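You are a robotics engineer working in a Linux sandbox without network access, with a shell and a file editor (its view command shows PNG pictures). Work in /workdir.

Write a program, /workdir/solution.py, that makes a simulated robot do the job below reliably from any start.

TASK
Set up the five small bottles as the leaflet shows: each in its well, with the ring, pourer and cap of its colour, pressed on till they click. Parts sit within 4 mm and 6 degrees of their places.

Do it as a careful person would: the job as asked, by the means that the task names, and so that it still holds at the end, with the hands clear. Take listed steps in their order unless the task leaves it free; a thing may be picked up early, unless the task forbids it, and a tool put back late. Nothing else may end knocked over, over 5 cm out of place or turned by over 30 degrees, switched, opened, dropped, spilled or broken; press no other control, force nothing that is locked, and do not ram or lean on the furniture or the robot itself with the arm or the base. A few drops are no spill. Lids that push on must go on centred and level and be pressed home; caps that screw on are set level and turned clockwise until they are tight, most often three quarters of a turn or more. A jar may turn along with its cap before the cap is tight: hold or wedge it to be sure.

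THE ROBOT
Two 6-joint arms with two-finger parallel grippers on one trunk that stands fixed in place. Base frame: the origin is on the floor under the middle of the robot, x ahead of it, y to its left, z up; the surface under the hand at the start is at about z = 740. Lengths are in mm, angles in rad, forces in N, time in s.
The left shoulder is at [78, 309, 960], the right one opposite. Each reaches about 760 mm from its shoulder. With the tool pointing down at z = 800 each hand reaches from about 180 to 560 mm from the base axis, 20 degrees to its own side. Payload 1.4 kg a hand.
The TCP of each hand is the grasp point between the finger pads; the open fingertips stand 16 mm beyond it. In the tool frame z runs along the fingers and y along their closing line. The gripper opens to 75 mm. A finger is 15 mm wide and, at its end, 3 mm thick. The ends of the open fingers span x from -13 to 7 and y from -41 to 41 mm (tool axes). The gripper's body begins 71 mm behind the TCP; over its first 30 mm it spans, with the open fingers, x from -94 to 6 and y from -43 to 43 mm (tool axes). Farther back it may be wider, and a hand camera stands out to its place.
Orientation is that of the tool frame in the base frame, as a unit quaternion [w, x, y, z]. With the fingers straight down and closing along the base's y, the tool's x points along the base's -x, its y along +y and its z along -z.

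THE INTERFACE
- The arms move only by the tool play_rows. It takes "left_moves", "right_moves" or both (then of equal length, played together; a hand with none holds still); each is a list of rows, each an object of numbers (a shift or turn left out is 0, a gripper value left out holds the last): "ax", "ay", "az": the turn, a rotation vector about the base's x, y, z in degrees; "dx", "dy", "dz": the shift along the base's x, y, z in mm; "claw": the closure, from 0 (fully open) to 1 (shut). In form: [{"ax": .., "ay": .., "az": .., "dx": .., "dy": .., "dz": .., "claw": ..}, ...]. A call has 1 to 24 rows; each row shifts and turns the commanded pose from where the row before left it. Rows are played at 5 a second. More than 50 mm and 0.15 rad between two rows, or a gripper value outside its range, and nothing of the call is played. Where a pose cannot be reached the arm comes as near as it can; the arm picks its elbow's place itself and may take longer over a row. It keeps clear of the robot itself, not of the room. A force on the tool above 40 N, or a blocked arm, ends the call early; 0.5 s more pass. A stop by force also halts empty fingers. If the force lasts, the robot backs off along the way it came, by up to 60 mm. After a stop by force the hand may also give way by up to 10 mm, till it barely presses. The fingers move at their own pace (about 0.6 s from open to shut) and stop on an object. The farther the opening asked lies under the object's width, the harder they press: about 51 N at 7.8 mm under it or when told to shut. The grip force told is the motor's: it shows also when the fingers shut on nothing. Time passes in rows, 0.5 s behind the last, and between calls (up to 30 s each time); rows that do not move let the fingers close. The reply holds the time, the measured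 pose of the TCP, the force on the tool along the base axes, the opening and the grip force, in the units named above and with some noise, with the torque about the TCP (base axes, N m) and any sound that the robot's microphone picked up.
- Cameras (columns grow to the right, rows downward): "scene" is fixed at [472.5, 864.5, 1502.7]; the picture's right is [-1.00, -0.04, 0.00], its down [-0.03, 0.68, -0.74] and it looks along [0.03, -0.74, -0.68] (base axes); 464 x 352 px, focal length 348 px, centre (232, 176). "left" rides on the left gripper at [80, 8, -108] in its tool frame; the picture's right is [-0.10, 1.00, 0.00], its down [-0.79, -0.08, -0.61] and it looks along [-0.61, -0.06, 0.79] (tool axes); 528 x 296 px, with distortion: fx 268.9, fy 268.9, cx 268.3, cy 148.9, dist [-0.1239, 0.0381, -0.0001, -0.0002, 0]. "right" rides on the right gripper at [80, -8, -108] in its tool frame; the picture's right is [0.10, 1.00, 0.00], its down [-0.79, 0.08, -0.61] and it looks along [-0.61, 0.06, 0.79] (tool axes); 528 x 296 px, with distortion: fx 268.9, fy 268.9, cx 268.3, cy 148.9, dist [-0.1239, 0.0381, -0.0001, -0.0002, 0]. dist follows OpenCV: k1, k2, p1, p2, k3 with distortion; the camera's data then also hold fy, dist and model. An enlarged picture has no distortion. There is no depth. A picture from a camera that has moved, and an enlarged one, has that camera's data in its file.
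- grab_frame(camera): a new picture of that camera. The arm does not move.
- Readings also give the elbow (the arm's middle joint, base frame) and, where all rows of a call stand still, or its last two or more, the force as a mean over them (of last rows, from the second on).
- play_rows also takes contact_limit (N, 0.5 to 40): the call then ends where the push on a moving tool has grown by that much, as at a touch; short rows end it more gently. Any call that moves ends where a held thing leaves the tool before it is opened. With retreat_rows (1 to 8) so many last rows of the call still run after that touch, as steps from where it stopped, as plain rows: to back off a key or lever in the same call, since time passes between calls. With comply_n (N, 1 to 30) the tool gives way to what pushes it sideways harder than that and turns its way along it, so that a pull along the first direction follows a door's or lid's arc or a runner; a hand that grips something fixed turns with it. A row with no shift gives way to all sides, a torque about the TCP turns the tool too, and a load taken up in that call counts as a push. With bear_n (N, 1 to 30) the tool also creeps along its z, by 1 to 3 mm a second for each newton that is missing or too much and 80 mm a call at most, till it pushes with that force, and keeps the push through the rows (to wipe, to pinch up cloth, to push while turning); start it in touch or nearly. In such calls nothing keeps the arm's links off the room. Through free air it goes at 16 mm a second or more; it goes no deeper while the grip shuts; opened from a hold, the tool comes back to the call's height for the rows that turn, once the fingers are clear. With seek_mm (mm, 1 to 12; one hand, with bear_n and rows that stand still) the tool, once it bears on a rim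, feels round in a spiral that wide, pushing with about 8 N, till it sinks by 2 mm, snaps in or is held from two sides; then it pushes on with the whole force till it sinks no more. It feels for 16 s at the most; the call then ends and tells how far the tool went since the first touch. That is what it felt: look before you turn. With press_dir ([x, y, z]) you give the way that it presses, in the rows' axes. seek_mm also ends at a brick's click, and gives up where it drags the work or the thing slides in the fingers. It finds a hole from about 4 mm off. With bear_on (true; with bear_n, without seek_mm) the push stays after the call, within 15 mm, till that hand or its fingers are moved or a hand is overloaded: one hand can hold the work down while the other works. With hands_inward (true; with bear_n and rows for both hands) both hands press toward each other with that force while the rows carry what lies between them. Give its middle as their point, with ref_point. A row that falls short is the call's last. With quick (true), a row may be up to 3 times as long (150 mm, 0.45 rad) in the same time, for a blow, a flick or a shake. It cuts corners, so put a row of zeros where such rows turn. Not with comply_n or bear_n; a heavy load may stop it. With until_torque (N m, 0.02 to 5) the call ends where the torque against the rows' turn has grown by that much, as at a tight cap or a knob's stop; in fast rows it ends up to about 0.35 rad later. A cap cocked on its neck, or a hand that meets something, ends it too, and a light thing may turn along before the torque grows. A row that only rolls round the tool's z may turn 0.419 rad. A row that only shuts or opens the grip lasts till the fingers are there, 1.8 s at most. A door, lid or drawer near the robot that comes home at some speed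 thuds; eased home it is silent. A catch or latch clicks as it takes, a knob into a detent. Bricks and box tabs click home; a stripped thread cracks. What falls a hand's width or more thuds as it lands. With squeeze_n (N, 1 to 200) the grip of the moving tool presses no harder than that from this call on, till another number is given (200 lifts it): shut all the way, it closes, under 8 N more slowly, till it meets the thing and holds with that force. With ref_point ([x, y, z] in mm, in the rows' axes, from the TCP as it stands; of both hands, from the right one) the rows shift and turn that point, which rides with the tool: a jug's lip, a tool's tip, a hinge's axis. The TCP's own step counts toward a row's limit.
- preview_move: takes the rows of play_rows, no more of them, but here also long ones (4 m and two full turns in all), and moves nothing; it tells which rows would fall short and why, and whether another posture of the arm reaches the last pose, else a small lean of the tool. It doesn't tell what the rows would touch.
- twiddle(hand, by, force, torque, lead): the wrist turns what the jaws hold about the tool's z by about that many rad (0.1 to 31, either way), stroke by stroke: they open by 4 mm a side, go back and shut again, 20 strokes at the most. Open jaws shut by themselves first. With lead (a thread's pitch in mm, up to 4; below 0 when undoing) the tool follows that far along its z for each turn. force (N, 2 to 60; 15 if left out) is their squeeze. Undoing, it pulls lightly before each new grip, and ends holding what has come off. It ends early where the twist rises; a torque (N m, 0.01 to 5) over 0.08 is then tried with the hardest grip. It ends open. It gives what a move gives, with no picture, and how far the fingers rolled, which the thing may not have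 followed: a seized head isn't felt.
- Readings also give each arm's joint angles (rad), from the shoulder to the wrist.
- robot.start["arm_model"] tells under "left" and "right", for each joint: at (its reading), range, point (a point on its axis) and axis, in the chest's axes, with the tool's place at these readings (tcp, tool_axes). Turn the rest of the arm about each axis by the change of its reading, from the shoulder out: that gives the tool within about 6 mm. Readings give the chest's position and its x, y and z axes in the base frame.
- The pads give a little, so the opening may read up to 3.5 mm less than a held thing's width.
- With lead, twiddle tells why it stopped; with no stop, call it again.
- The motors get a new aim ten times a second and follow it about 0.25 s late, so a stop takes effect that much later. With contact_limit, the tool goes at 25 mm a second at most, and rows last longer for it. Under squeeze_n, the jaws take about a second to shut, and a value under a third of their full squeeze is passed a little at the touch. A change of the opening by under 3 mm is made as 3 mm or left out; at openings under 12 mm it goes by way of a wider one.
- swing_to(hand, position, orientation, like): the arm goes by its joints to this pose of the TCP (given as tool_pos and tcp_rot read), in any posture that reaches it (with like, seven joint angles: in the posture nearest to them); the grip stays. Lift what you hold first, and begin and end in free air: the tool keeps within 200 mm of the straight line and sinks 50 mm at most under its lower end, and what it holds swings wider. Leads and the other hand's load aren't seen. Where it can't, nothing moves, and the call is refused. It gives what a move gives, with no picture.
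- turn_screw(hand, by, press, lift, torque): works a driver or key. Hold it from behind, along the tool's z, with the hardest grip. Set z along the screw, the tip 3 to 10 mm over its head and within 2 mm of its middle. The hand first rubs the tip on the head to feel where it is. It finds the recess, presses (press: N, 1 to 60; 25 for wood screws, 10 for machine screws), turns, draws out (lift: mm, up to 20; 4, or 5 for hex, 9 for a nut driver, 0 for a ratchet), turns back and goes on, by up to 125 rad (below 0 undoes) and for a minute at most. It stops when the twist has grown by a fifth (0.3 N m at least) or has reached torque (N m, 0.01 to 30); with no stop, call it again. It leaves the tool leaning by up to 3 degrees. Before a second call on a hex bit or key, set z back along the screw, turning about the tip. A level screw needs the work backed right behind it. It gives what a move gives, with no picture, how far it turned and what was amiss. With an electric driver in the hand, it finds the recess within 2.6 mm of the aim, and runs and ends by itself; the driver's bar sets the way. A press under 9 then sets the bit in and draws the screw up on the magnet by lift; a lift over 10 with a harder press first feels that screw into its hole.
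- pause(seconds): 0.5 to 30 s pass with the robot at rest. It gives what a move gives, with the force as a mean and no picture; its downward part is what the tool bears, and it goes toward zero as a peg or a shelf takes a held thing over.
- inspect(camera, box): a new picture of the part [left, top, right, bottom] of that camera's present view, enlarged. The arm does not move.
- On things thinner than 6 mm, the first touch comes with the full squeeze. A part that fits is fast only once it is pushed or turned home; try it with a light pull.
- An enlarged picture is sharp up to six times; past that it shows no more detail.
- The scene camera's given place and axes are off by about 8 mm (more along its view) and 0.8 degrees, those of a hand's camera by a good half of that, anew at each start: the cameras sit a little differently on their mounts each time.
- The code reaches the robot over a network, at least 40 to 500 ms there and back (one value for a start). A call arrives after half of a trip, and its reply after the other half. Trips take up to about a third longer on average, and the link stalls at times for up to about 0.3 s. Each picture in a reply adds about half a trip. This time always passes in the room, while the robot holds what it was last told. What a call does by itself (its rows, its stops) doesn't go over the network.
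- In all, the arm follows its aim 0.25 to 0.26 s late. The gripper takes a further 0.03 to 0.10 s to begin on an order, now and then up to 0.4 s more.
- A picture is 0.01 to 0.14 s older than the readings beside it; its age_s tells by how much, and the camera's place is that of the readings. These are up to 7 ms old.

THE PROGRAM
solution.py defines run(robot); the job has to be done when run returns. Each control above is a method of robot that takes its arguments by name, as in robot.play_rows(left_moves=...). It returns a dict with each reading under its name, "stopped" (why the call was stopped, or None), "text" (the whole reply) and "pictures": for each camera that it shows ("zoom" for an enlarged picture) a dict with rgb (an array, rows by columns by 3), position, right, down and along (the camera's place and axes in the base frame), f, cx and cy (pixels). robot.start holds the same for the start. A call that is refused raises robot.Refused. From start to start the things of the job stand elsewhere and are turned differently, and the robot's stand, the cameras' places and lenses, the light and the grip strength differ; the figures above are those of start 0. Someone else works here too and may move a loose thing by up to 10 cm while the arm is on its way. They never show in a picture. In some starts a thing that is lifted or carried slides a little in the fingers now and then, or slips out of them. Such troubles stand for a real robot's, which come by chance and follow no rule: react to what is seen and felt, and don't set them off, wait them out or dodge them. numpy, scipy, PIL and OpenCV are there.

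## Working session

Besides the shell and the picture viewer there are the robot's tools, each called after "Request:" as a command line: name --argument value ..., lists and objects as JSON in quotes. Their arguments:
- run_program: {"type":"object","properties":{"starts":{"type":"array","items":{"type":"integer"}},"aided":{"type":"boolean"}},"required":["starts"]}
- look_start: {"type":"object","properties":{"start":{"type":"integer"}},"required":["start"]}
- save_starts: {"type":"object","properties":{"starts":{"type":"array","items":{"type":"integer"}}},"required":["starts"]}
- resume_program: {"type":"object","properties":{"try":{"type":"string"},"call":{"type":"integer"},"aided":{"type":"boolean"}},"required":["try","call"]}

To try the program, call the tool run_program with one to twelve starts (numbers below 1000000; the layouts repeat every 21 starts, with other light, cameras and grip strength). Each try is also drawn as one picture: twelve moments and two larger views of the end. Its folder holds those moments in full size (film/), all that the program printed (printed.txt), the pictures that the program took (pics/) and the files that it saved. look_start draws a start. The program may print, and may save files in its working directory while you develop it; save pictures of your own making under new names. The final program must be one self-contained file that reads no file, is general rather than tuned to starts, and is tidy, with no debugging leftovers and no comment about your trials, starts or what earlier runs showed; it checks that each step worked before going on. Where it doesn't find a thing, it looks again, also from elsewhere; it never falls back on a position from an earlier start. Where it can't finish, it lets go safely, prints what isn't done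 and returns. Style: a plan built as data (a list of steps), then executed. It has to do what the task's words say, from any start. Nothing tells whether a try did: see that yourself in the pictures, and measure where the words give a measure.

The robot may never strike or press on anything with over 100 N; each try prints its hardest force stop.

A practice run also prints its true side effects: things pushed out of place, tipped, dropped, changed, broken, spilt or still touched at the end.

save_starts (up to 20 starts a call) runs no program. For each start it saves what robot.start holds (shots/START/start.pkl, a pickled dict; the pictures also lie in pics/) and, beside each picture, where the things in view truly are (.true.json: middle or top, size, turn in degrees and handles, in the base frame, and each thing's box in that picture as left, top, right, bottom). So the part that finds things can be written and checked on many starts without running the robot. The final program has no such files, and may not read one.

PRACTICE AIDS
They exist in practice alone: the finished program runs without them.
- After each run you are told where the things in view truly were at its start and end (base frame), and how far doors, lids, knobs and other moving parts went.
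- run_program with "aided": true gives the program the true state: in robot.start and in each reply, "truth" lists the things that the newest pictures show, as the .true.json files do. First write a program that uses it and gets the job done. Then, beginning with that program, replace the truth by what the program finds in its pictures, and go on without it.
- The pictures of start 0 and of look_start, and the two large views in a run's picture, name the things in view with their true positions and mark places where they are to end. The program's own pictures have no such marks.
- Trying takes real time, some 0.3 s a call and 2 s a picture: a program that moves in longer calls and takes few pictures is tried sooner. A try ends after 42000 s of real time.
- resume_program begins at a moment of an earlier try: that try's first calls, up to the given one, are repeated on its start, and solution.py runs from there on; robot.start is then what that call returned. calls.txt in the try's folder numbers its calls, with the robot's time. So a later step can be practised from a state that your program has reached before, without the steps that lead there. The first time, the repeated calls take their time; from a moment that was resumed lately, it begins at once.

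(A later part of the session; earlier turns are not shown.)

View /workdir/pics/sheet.png

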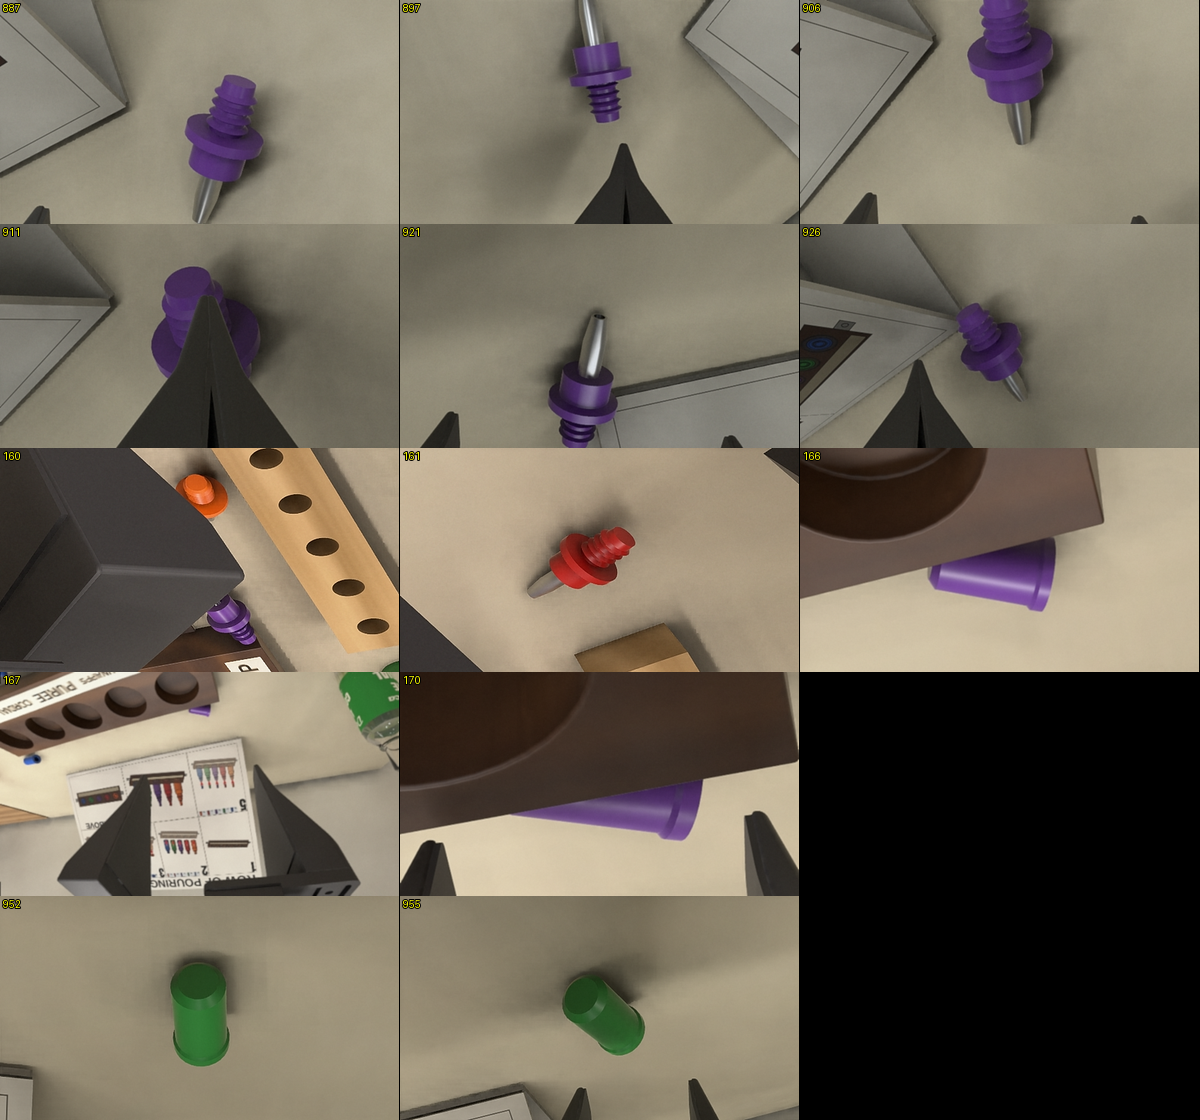

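```bash
cd /workdir; awk '$1>=908 && $1<=950' runs/051_start34/trace.txt | cut -c1-160; echo; awk '$1>=903 && $1<=958' runs/051_start36/trace.txt | grep -v "refind"| cut -c1-160; echo;  awk '$1>=1368 && $1<=1388' runs/051_start32/trace.txt | cut -c1-160
```

```text
 911  1184  reached err [0.1 0.4 0.1] turn 0.2
 913  1186     refind cap d [ 0.  -0.8  0.5] tilt 1.5 mis 0.04 cov 48
 914  1187  picked gap 16.5 cap [19.4 -0.5 12. ] ax [-99   0 -11] mis 0.04 cov 48
 914  1187 put_in
 917  1193     refind pourer d [ 3.1 -2.3  0.3] tilt 1.3 mis 0.19 cov 75
 917  1193     refind cap d [-0.1 -0.5  0. ] tilt 0.7 mis 0.04 cov 41
 917  1193  sight [ 3.1 -2.3  0.3] held cap [19.4 -1.  12.2] ax [-99   0 -13] mis 0.04 cov 41
 922  1198     refind pourer d [-0.9  1.1 -0.4] tilt 0.3 mis 0.10 cov 67
 922  1198     refind cap d [-0.3  0.2  3.4] tilt 14.4 mis 0.31 cov 32
 922  1198  sight [-0.9  1.1 -0.4] held cap [15.1 -1.  15.1] ax [-93   0 -37] mis 0.31 cov 32
 925  1201  hover [-0.7 -0.3 30.4] lean 12.8 
 930  1211  lowered False [ 5.1 -1.1  8.6]
 930  1211 !! the orange cap did not go in; lining it up again
 931  1213 !! the orange cap: the left arm did not arrive
 934  1217 put_down
 937  1223     refind cap d [1.2 1.2 2. ] tilt 3.4 mis 0.42 cov 49
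 942  1231  left at cap [388.  114.7 749.3] ax [-20 -98  -3] mis 1.00 cov 0
 942  1231 pick ('cap', 'orange') left 72 c0.2 gap35 
 946  1234  measure cap [386.4 118.8 749.3] ax [-19 -98  -3] mis 0.03 cov 103 was [388.  114.7 749.3]
 948  1236  measure cap [386.4 118.8 749.3] ax [-19 -98  -3] mis 0.03 cov 103 was [386.4 118.8 749.3]
 950  1238  last look [ 46.   51.   81.7  59.  105.7 -52.9]

 904  1206  picked gap 15.5 cap [19.1 -0.1  9.8] ax [-99   1 -17] mis 0.03 cov 38
 904  1206 put_in
 907  1212  sight [ 2.  -1.1  1.8] held cap [18.3 -0.5 12. ] ax [-99   1 -15] mis 0.15 cov 35
 911  1216  sight [-2.1 -1.4 -0.6] held cap [12.9 -1.6 15.9] ax [-92   1 -39] mis 0.33 cov 28
 912  1217  hover [-0.5 -0.4 32.2] lean 12.3 
 917  1227  lowered False [ 7.1 -2.  10.8]
 917  1227 !! the orange cap did not go in; lining it up again
 922  1234  sight [ 1.7 -2.1  1.2] held cap [15.  -0.4 15.3] ax [-88   2 -48] mis 0.14 cov 30
 930  1245  sight [-1.1 -1.7 -0.2] held cap [15.6 -0.5 14.4] ax [-87   2 -49] mis 0.26 cov 32
 932  1246  hover [-0.2  0.2 32.7] lean 1.8 
 937  1254  lowered False [ 7.2 -0.7 11.1]
 937  1254 !! the orange cap did not go in; lining it up again
 942  1262  sight [ 2.9 -1.   1.6] held cap [15.9 -0.2 15.6] ax [-87   2 -49] mis 0.30 cov 43
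 946  1270  sight [-2.7 -1.2 -1. ] held cap [16.  -0.2 15.1] ax [-88   2 -48] mis 0.41 cov 29
 949  1272  hover [ 0.   0.1 35. ] lean 0.9 
 954  1280  lowered True [ 3.6 -0.3  4.8]
 956  1283 press

1369  1801     refind cap d [-0.6  1.6  3.3] tilt 2.1 mis 0.12 cov 39
1370  1803  picked gap 15.4 cap [21.8 -0.  10.4] ax [-98   0 -18] mis 0.12 cov 39
1370  1803 put_in
1373  1809     refind pourer d [ 0.9  1.1 -0.1] tilt 0.2 mis 0.07 cov 69
1373  1809     refind cap d [ 1.7 -0.2  0.3] tilt 0.5 mis 0.18 cov 37
1373  1809  sight [ 0.9  1.1 -0.1] held cap [21.2 -0.3 11.9] ax [-99   0 -17] mis 0.18 cov 37
1377  1814     refind pourer d [-0.5 -1.7 -1.3] tilt 0.0 mis 0.02 cov 36
1377  1814     refind cap d [-0.9 -1.7  2.4] tilt 12.9 mis 0.21 cov 34
1377  1814  sight [-0.5 -1.7 -1.3] held cap [18.  -2.  13.8] ax [-92   1 -38] mis 0.21 cov 34
1378  1815  hover [-0.   0.4 35.2] lean 13.2 
1383  1826  lowered False [6.8 0.6 9.5]
1383  1826 !! the orange cap did not go in; lining it up again
1384  1828 !! the orange cap: the left arm did not arrive
1387  1832 put_down
```

```bash
cd /workdir && wc -l src/*.py && ls dev runs | head -150
```

```text
   118 src/a_geometry.py
   314 src/b_arm.py
   493 src/c_vision.py
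   290 src/d_scene.py
   462 src/e_planning.py
   436 src/f_skills.py
    58 src/g_job.py
  2171 total
dev:
__pycache__
ba.py
ba2.py
cal0.py
col.py
core.py
ed.py
exp.py
exp2.py
fr.py
j1.py
j2.py
j3.py
j4.py
k0.py
kin.py
obs0.pkl
obs1.pkl
obs5.pkl
off.py
ov.py
plot.py
pnp.py
prof.py
pv.py
rec.py
rfv.py
rk.py
rk2.py
sheet.py
sv.py
t1.py
t10.py
t11.py
t12.py
t13.py
t14.py
t15.py
t16.py
t17.py
t2.py
t20.py
t21.py
t22.py
t3.py
t4.py
t5.py
t6.py
t6b.py
t7.py
t8.py
t9.py
t9b.py
tr.py
unw.py
vis.py

runs:
002_start1
003_start0
004_start0
005_start0
006_start0
006_start1
006_start5
007_start0
007_start1
007_start5
008_start0
009_start0
010_start0
011_start0
012_start0
013_start0
014_start0
015_start0
016_start0
017_start0
018_start0
019_start0
020_start0
021_start0
022_start0
023_start0
024_start0
025_start0
026_start0
027_start0
028_start0
029_start0
030_start0
031_start0
032_start1
032_start10
032_start12
032_start14
032_start17
032_start5
032_start7
033_start1
033_start12
034_start1
035_start1
036_start1
037_start21
037_start22
037_start26
037_start28
037_start31
037_start35
038_start21
039_start21
040_start21
041_start21
042_start2
042_start21
042_start3
042_start35
042_start4
042_start6
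043_start31
044_start31
045_start31
046_start31
047_start21
048_start23
048_start24
048_start25
048_start27
048_start29
048_start30
049_start21
050_start21
051_start32
051_start34
051_start36
051_start37
051_start38
051_start39
051_start40
051_start42
```

```bash
cd /workdir && cat src/a_geometry.py src/b_arm.py
```

```text
"""Sets up five small bottles in their rack, each with the ring, pourer and cap of its colour."""
import os

os.environ.setdefault('OMP_NUM_THREADS', '1')
os.environ.setdefault('OPENBLAS_NUM_THREADS', '1')

import itertools
from collections import Counter
from contextlib import suppress
from dataclasses import dataclass, replace
from functools import cached_property

import cv2
import numpy as np
from scipy import ndimage, optimize
from scipy.spatial.transform import Rotation

# ---------------------------------------------------------------- geometry (mm, rad, N)

DEG = np.pi / 180
UP = np.array([0.0, 0.0, 1.0])
TABLE, RACK_TOP, BLOCK_TOP, WELL_FLOOR, WELL_PITCH = 740.0, 766.0, 768.0, 745.5, 72.0


class Trouble(Exception):
    """An attempt did not work out; the step may be tried again."""


class Moved(Trouble):
    """A part is not where it was thought to be."""


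class Blocked(Trouble):
    """A step cannot be taken while the other things lie as they do."""


def norm(v):
    return float(np.linalg.norm(v))


def unit(v):
    return np.asarray(v, float) / (norm(v) + 1e-12)


def rot(vector):
    return cv2.Rodrigues(np.asarray(vector, float))[0]


def rotvec(matrix):
    return Rotation.from_matrix(matrix).as_rotvec()


def rot_x(a):
    c, s = np.cos(a), np.sin(a)
    return np.array([[1, 0, 0], [0, c, -s], [0, s, c]])


def rot_y(a):
    c, s = np.cos(a), np.sin(a)
    return np.array([[c, 0, s], [0, 1, 0], [-s, 0, c]])


def rot_z(a):
    c, s = np.cos(a), np.sin(a)
    return np.array([[c, -s, 0], [s, c, 0], [0, 0, 1]])


def pose(rotation, position):
    frame = np.eye(4)
    frame[:3, :3], frame[:3, 3] = rotation, position
    return frame


def inverse(frame):
    return pose(frame[:3, :3].T, -frame[:3, :3].T @ frame[:3, 3])


def apply(frame, points):
    return np.asarray(points, float) @ frame[:3, :3].T + frame[:3, 3]


def shifted(frame, shift):
    return pose(frame[:3, :3], frame[:3, 3] + shift)


def backed(tool, distance):
    return shifted(tool, -distance * tool[:3, 2])


def between(a, b, share):
    turn = rot(rotvec(b[:3, :3] @ a[:3, :3].T) * share)
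    return pose(turn @ a[:3, :3], a[:3, 3] + (b[:3, 3] - a[:3, 3]) * share)


def angle(a, b):
    return float(np.arccos(np.clip(unit(a) @ unit(b), -1, 1)))


def triad(first, second):
    third = unit(np.cross(first, second))
    return np.column_stack([first, np.cross(third, first), third])


def heading(v):
    return float(np.arctan2(v[1], v[0]))


def level(azimuth):
    return np.array([np.cos(azimuth), np.sin(azimuth), 0.0])


def wrap(a):
    return (a + np.pi) % (2 * np.pi) - np.pi


def tool_axes(azimuth, tilt, roll=0.0):
    """Fingers down, then tilted towards the azimuth, then rolled about their own length."""
    return rot_z(azimuth) @ rot_y(-tilt) @ np.diag([-1.0, 1.0, -1.0]) @ rot_z(roll)
# ---------------------------------------------------------------- the arms

SIDES = {'left': 1, 'right': -1}
JOINT_MIN = np.array([-2.583, -1.535, 0.35, -1.535, 0.035, -2.059])
JOINT_MAX = np.array([3.019, 2.059, 3.054, 1.535, 3.106, 2.059])
STIFFNESS = np.array([80e3, 80e3, 80e3, 10e3, 10e3, 10e3])      # N mm / rad
LINK_WEIGHTS = np.array([14.4, 9.6, 4.5, 3.9, 6.9])
UPPER_ARM, FOREARM, ELBOW_KINK = 264.0, np.hypot(245, 60), np.arctan2(60, 245)
PARK = np.array([-55, -15, 104, 66, 90, 0]) * DEG
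FULL_GAP = 75.0
SLACK = np.array([1, 1, 4, 1, 1, 1])        # The elbow needs more, as it is hard to command when nearly straight.


def arm_foot(side):
    return np.array([60.0, 300.0 * side, 919.1])


def chain(side, q):
    """The tool's frame, and a point on each joint's axis with that axis, as designed."""
    r1 = rot_z(-side * q[0])
    r2 = r1 @ rot_y(q[1])
    r3 = r1 @ rot_y(q[1] + q[2] - np.pi / 2)
    r4 = r1 @ rot_y(q[1] + q[2] + q[3] - np.pi / 2)
    r5 = r4 @ rot_z(side * (q[4] - np.pi / 2))
    r6 = r5 @ rot_x(-side * q[5])
    points = np.cumsum([arm_foot(side), r1 @ (20, 0, 40.9), r2[:, 2] * 264, r3 @ (245, 0, 60),
                        r4[:, 0] * 74, (0, 0, 0)], axis=0)
    axes = np.array([-side * UP, r1[:, 1], r1[:, 1], r1[:, 1], side * r4[:, 2], -side * r5[:, 0]])
    return pose(r6[:, ::-1] * (-1, 1, 1), points[4] + r6 @ (166.3, 0, -44)), points, axes


def jacobian(side, q, point=(0, 0, 0)):
    """Motion of a point of the tool (rows 0-2) and the tool's turn (rows 3-5) for each joint."""
    tool, points, axes = chain(side, q)
    return np.vstack([np.cross(axes, apply(tool, point) - points).T, axes.T])


def own_weight_torque(side, q):
    tool, points, axes = chain(side, q)
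    centres = np.vstack([(points[1:4] + points[2:5]) / 2, apply(tool, [(-44, 0, -150), (-44, 0, -100)])])
    arms = centres[None] - points[:, None]
    torque = (arms[..., 0] * axes[:, 1:2] - arms[..., 1] * axes[:, :1]) * LINK_WEIGHTS
    return np.triu(torque, -1).sum(axis=1)


def wrist_place(q):
    """How far out from the shoulder, and how far above it, the wrist's first joint is."""
    bent = q[1] + q[2] - ELBOW_KINK
    return UPPER_ARM * np.array([np.sin(q[1]), np.cos(q[1])]) + FOREARM * np.array([np.sin(bent), np.cos(bent)])


def shoulder_and_elbow(out, high):
    """Inverse of wrist_place() with the elbow up; None beyond reach."""
    cosine = (out ** 2 + high ** 2 - UPPER_ARM ** 2 - FOREARM ** 2) / (2 * UPPER_ARM * FOREARM)
    if abs(cosine) > 1:
        return None
    bend = np.arccos(cosine)
    return np.arctan2(out, high) - np.arctan2(FOREARM * np.sin(bend), UPPER_ARM + FOREARM * cosine), bend + ELBOW_KINK


def stretched(q):
    """With a nearly straight elbow, the hand may be a finger's width off what the calibration says."""
    return bool(q[2] < 52 * DEG)


def apart(a, b):
    """How far two poses differ, in mm; a turn counts by the way of a point a forearm's length off."""
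    return max(norm(b[:3, 3] - a[:3, 3]), 330 * norm(rotvec(b[:3, :3] @ a[:3, :3].T)))


def joints_for(side, tool):
    """Inverse of chain(); None beyond reach."""
    wrist = apply(tool, (-44, 0, -166.3)) - (60, 300 * side, 960)
    azimuth = heading(wrist)
    local = rot_z(-azimuth) @ tool[:3, :3]
    yaw = np.arcsin(np.clip(local[1, 2], -1, 1))
    pitch = np.arctan2(-local[2, 2], local[0, 2])
    rest = (rot_y(pitch) @ rot_z(yaw)).T @ local
    angles = shoulder_and_elbow(np.hypot(wrist[0], wrist[1]) - 20 - 74 * np.cos(pitch), wrist[2] + 74 * np.sin(pitch))
    if angles is None:
        return None
    shoulder, elbow = angles
    return np.array([-side * azimuth, shoulder, elbow, pitch - shoulder - elbow + np.pi / 2,
                     np.pi / 2 + side * yaw, -side * np.arctan2(rest[2, 1], rest[1, 1])])


class Build:
    """How one arm and its camera differ from the design; the numbers are fitted to pictures."""
    ZEROS, GIVE, BASE, MOUNT = slice(0, 6), slice(6, 10), slice(10, 16), slice(16, 22)
    USUAL = np.r_[0, 0, 0.4, 0, 0, 0, np.array([0.05, 0.0, 0.28, 1.0]) / 1e3, 0, 0, 0, 0, -0.8, np.zeros(7)] * DEG
    SPREAD = np.r_[np.array([0.5, 1, 1.5, 3, 3, 3]) * DEG, np.array([0.03, 0.1, 0.3, 0.4]) * DEG / 1e3,
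                   [6, 6, 3], np.array([0.5, 1, 0.3]) * DEG, [0.6, 0.3, 0.7], np.array([0.4, 0.4, 0.3]) * DEG]

    def __init__(self, side, numbers):
        self.side, self.numbers = side, numbers
        base, shift = self.numbers[self.BASE], self.numbers[self.MOUNT]
        turn = rot(base[3:])
        self.base = pose(turn, arm_foot(side) + base[:3] - turn @ arm_foot(side))
        self.mount_error = pose(rot(shift[3:]), shift[:3])

    def bend(self, q, torque):
        """How far the links stand from the readings, under their weight and an extra torque."""
        return self.numbers[self.ZEROS] + np.r_[0, self.numbers[self.GIVE], 0] * (own_weight_torque(self.side, q) + torque)

    def tool(self, q, torque=0.0):
        """Where the tool truly is at these readings."""
        return self.base @ chain(self.side, q + self.bend(q, torque))[0]


class Arm:
    """One arm, driven joint by joint so that friction and load can be allowed for."""

    def __init__(self, robot, name):
        self.robot, self.name, self.side = robot, name, SIDES[name]
        self.held, self.weight = None, 0.0      # the part in the fingers, in the tool's frame, and what they bear
        self.lag_error = np.zeros((2, 6))
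        self.sounds = ''
        self.read(robot.start)
        self.aim = chain(self.side, self.q)[0]  # the commanded pose
        self.hindered = False                   # if so, that pose is known only roughly
        self.usual = Build.USUAL.copy()
        self.build = Build(self.side, self.usual)
        self.lens = Lens(robot.start['pictures'][name])
        self.mount = inverse(self.aim) @ camera_frame(robot.start['pictures'][name])
        self.gains = np.ones(3, np.float32)

    def read(self, reply, turned=True):
        """Takes over a reply's readings; the joint angles are refined by the finer tool reading.

        While the first joint is not driven, its reading only wanders in the play of its gear."""
        q = np.delete(np.array(reply[self.name + '_joint angles'], float), 2)
        w, x, y, z = reply[self.name + '_tcp_rot']
        tool = chain(self.side, q)[0]
        off = np.r_[reply[self.name + '_tool_pos'] - tool[:3, 3],
                    rotvec(Rotation.from_quat([x, y, z, w]).as_matrix() @ tool[:3, :3].T)]
        trust = np.repeat([1 / 0.08, 1 / 0.001], 3)
        slopes = jacobian(self.side, q) * trust[:, None]
        self.reading = q + np.linalg.solve(slopes.T @ slopes + np.eye(6) / 0.0006 ** 2, slopes.T @ (off * trust))
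        steady = not turned and abs(self.reading[0] - self.q[0]) < 0.3 * DEG
        self.q = np.r_[self.q[0] if steady else self.reading[0], self.reading[1:]]
        self.gap = float(reply[self.name + '_finger_gap'])
        self.sounds += ''.join(line for line in reply.get('text', '').splitlines() if line.startswith('heard'))

    def load_torque(self, q):
        return -self.weight * jacobian(self.side, q, self.held.middle)[2] if self.weight else np.zeros(6)

    def tool_at(self, q):
        return self.build.tool(q, self.load_torque(q))

    @property
    def tool(self):
        return self.tool_at(self.q)

    @property
    def parked(self):
        return np.abs(self.q - PARK).max() < 0.2

    @property
    def camera_in_tool(self):
        return self.build.mount_error @ self.mount

    @property
    def outward(self):
        """The level direction of the plane in which the arm bends."""
        return self.build.base[:3, :3] @ level(-self.side * (self.q[0] + self.build.numbers[0]))

    def solve(self, tool, margin=0.05, rounds=2):
        """The readings at which the tool is truly at this pose; None if they are out of range."""
        links = joints_for(self.side, inverse(self.build.base) @ tool)
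        if links is None:
            return None
        q = links - self.build.numbers[Build.ZEROS]
        for _ in range(rounds):
            q = links - self.build.bend(q, self.load_torque(q))
        return q if np.all((q > JOINT_MIN + margin * SLACK) & (q < JOINT_MAX - margin)) else None

    def lags(self, q):
        """How far each command must lead its joint to move it backwards (row 0) or forwards (row 1)."""
        load = self.load_torque(q)
        torque = np.abs(own_weight_torque(self.side, q) + load) / 1e3
        friction = (np.array([0.3, 0.15, 0.35, 0.35, 0.38, 0.35]) + np.array([0, 0.085, 0.06, 0.08, 0.08, 0]) * torque) * DEG
        return np.array([-friction, friction]) - load / STIFFNESS + self.lag_error

    def command(self, q, direction=0.0):
        """The command that rests the joints at q, or drags them there in the given directions."""
        back, forward = self.lags(q)
        return q + (back + forward) / 2 + direction * (forward - back) / 2

    def send(self, commands, closure=None):
        rows, turned = [], np.abs(np.array(commands)[:, 0] - self.command(self.q)[0]).max() > 0.15 * DEG
        for q in commands:
            goal = chain(self.side, np.clip(q, JOINT_MIN - 0.05 * np.eye(6)[2], JOINT_MAX))[0]
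            shift, turn = goal[:3, 3] - self.aim[:3, 3], rotvec(goal[:3, :3] @ self.aim[:3, :3].T)
            count = int(max(norm(shift) / 48, norm(turn) / 0.145)) + 1
            step = np.r_[shift, turn / DEG] / count
            rows += [dict(zip(('dx', 'dy', 'dz', 'ax', 'ay', 'az'), map(float, step))) for _ in range(count)]
            self.aim = goal
        if closure is not None:
            rows.append({'claw': float(closure)})
        for first in range(0, len(rows), 24):
            reply = self.robot.play_rows(**{self.name + '_moves': rows[first:first + 24]})
            self.read(reply, turned)
            if reply['stopped']:
                self.aim = chain(self.side, self.reading)[0]
                self.give_up(f"was stopped: {reply['stopped']}")
            if 'out of reach' in reply['text']:
                self.restart()
                self.give_up('fell short')

    def give_up(self, why):
        self.hindered = True
        raise Trouble(f'the {self.name} arm {why}')

    def restart(self):
        """Gives an absolute command, the present pose, after which relative rows are exact again."""
        aim = chain(self.side, self.command(self.q))[0]
        x, y, z, w = Rotation.from_matrix(aim[:3, :3]).as_quat().tolist()
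        with suppress(self.robot.Refused):
            self.read(self.robot.swing_to(hand=self.name, position=aim[:3, 3].tolist(), orientation=[w, x, y, z],
                                          like=np.insert(self.q, 2, 0).tolist()))
            self.aim, self.hindered = aim, False

    def follow(self, path, speed=40.0):
        """Runs through a list of joint vectors, with soft ends, at about so many mm a row.

        Only slow moves may touch anything. Fast ones have to arrive, and teach the joints' friction."""
        path = np.array([self.q] + list(path))
        tools = [chain(self.side, q)[0] for q in path]
        lengths = np.cumsum([0] + [max(apart(a, b), 300 * np.abs(qb - qa).max(), 1e-6)
                                   for a, b, qa, qb in zip(tools, tools[1:], path, path[1:])])
        for count in itertools.count(1):
            steps = np.minimum(np.minimum(np.arange(1, count + 1), np.arange(count, 0, -1)) / 3, 1)
            if steps.sum() * speed >= lengths[-1]:
                break
        marks = np.cumsum(steps) / steps.sum() * lengths[-1]
        stops = np.array([np.interp(marks, lengths, joint) for joint in path.T]).T
        direction, anchor, commands = np.zeros(6), path[0], []
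        for q in stops:
            moves = np.abs(q - anchor) > 0.1 * DEG
            direction, anchor = np.where(moves, np.sign(q - anchor), direction), np.where(moves, q, anchor)
            commands.append(self.command(q, direction))
        self.send(commands)
        if speed > 10 and apart(tools[-1], chain(self.side, self.q)[0]) > 24:
            self.give_up('did not arrive')
        if speed > 10 and not stretched(self.q):
            miss = np.clip(path[-1] - self.q, -DEG / 2, DEG / 2)
            for joint in np.flatnonzero((np.abs(path[-1] - path[max(0, len(path) - 4)]) > DEG) & (direction != 0)):
                self.lag_error[int(direction[joint] > 0), joint] += 0.25 * miss[joint]

    def line(self, goal, speed=20.0, planar=False):
        """Goes straight to a tool pose; if planar, only the joints that bend the arm in its plane take part."""
        start = self.tool
        count = int(max(norm(goal[:3, 3] - start[:3, 3]) / 15, norm(rotvec(goal[:3, :3] @ start[:3, :3].T)) / 0.08)) + 1
        path = [self.solve(between(start, goal, k / count), 0.0) for k in range(1, count + 1)]
        if path[-1] is None:
            raise Trouble(f'the {self.name} arm cannot go straight there')
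        moving = np.array([not planar, True, True, True, not planar, not planar])
        self.follow([np.where(moving, q, self.q) for q in path if q is not None], speed)

    def rest(self):
        self.send([self.command(self.q)])

    def nudge(self, change):
        """Moves only the joints named by a small change; friction holds the others exactly."""
        self.send([self.command(self.q + change, np.sign(change))])

    def trim(self, error, tolerance, point=(0, 0, 0)):
        """One fine step against a small position error, made with the shoulder and the wrist alone."""
        slopes = jacobian(self.side, self.q, point)[:3, [1, 3, 4]]
        steps = np.linalg.solve(slopes.T @ slopes + 30 ** 2 * np.eye(3), slopes.T @ error)
        effect = np.abs(steps) * np.linalg.norm(slopes, axis=0)
        change = np.zeros(6)
        change[[1, 3, 4]] = np.where(effect >= min(0.6 * tolerance, effect.max()), steps, 0)
        self.nudge(change)

    def settle(self, goal, tolerance):
        """Brings the TCP to within the tolerance of a pose that it is already near."""
        for attempt in range(4):
            tool = self.tool
            error = goal[:3, 3] - tool[:3, 3]
            askew = norm(rotvec(goal[:3, :3] @ tool[:3, :3].T)) > 2 * DEG
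            if norm(error) < tolerance and not askew:
                return
            if norm(error) > 8 and attempt:
                self.give_up('met something')
            if norm(error) > 6 or askew:
                self.line(goal, 10)
            else:
                self.trim(error, tolerance)

    def align(self, goal, point, tolerance):
        """Brings a point of the tool onto the way along which the shoulder would lower it through its goal."""
        for _ in range(8):
            error = apply(goal, point) - apply(self.tool, point)
            way = unit(jacobian(self.side, self.q, point)[:3, 1])
            along = error @ way
            if norm(error) > 12:
                self.give_up('strayed')
            if norm(error - along * way) < tolerance and abs(along) < 4:
                return
            self.trim(error - 0.7 * along * way * (abs(along) < 4), tolerance, point)

    def lowered(self, q, distance):
        """The posture that the shoulder alone, the smoothest way down, makes of q."""
        return q + np.eye(6)[1] * distance / abs(jacobian(self.side, q)[2, 1])

    def set_gap(self, gap):
        self.send([self.command(self.q)], closure=np.clip(1 - gap / FULL_GAP, 0, 1))

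    def push(self, q, force, point=(0, 0, 0), rows=2):
        """Holds posture q against a resistance, with a force at a point of the tool and no other."""
        start = joints_for(self.side, self.aim)
        goal = self.command(q) + jacobian(self.side, q, point)[:3].T @ force / STIFFNESS
        self.send([start + (goal - start) * k / rows for k in range(1, rows + 1)])
```

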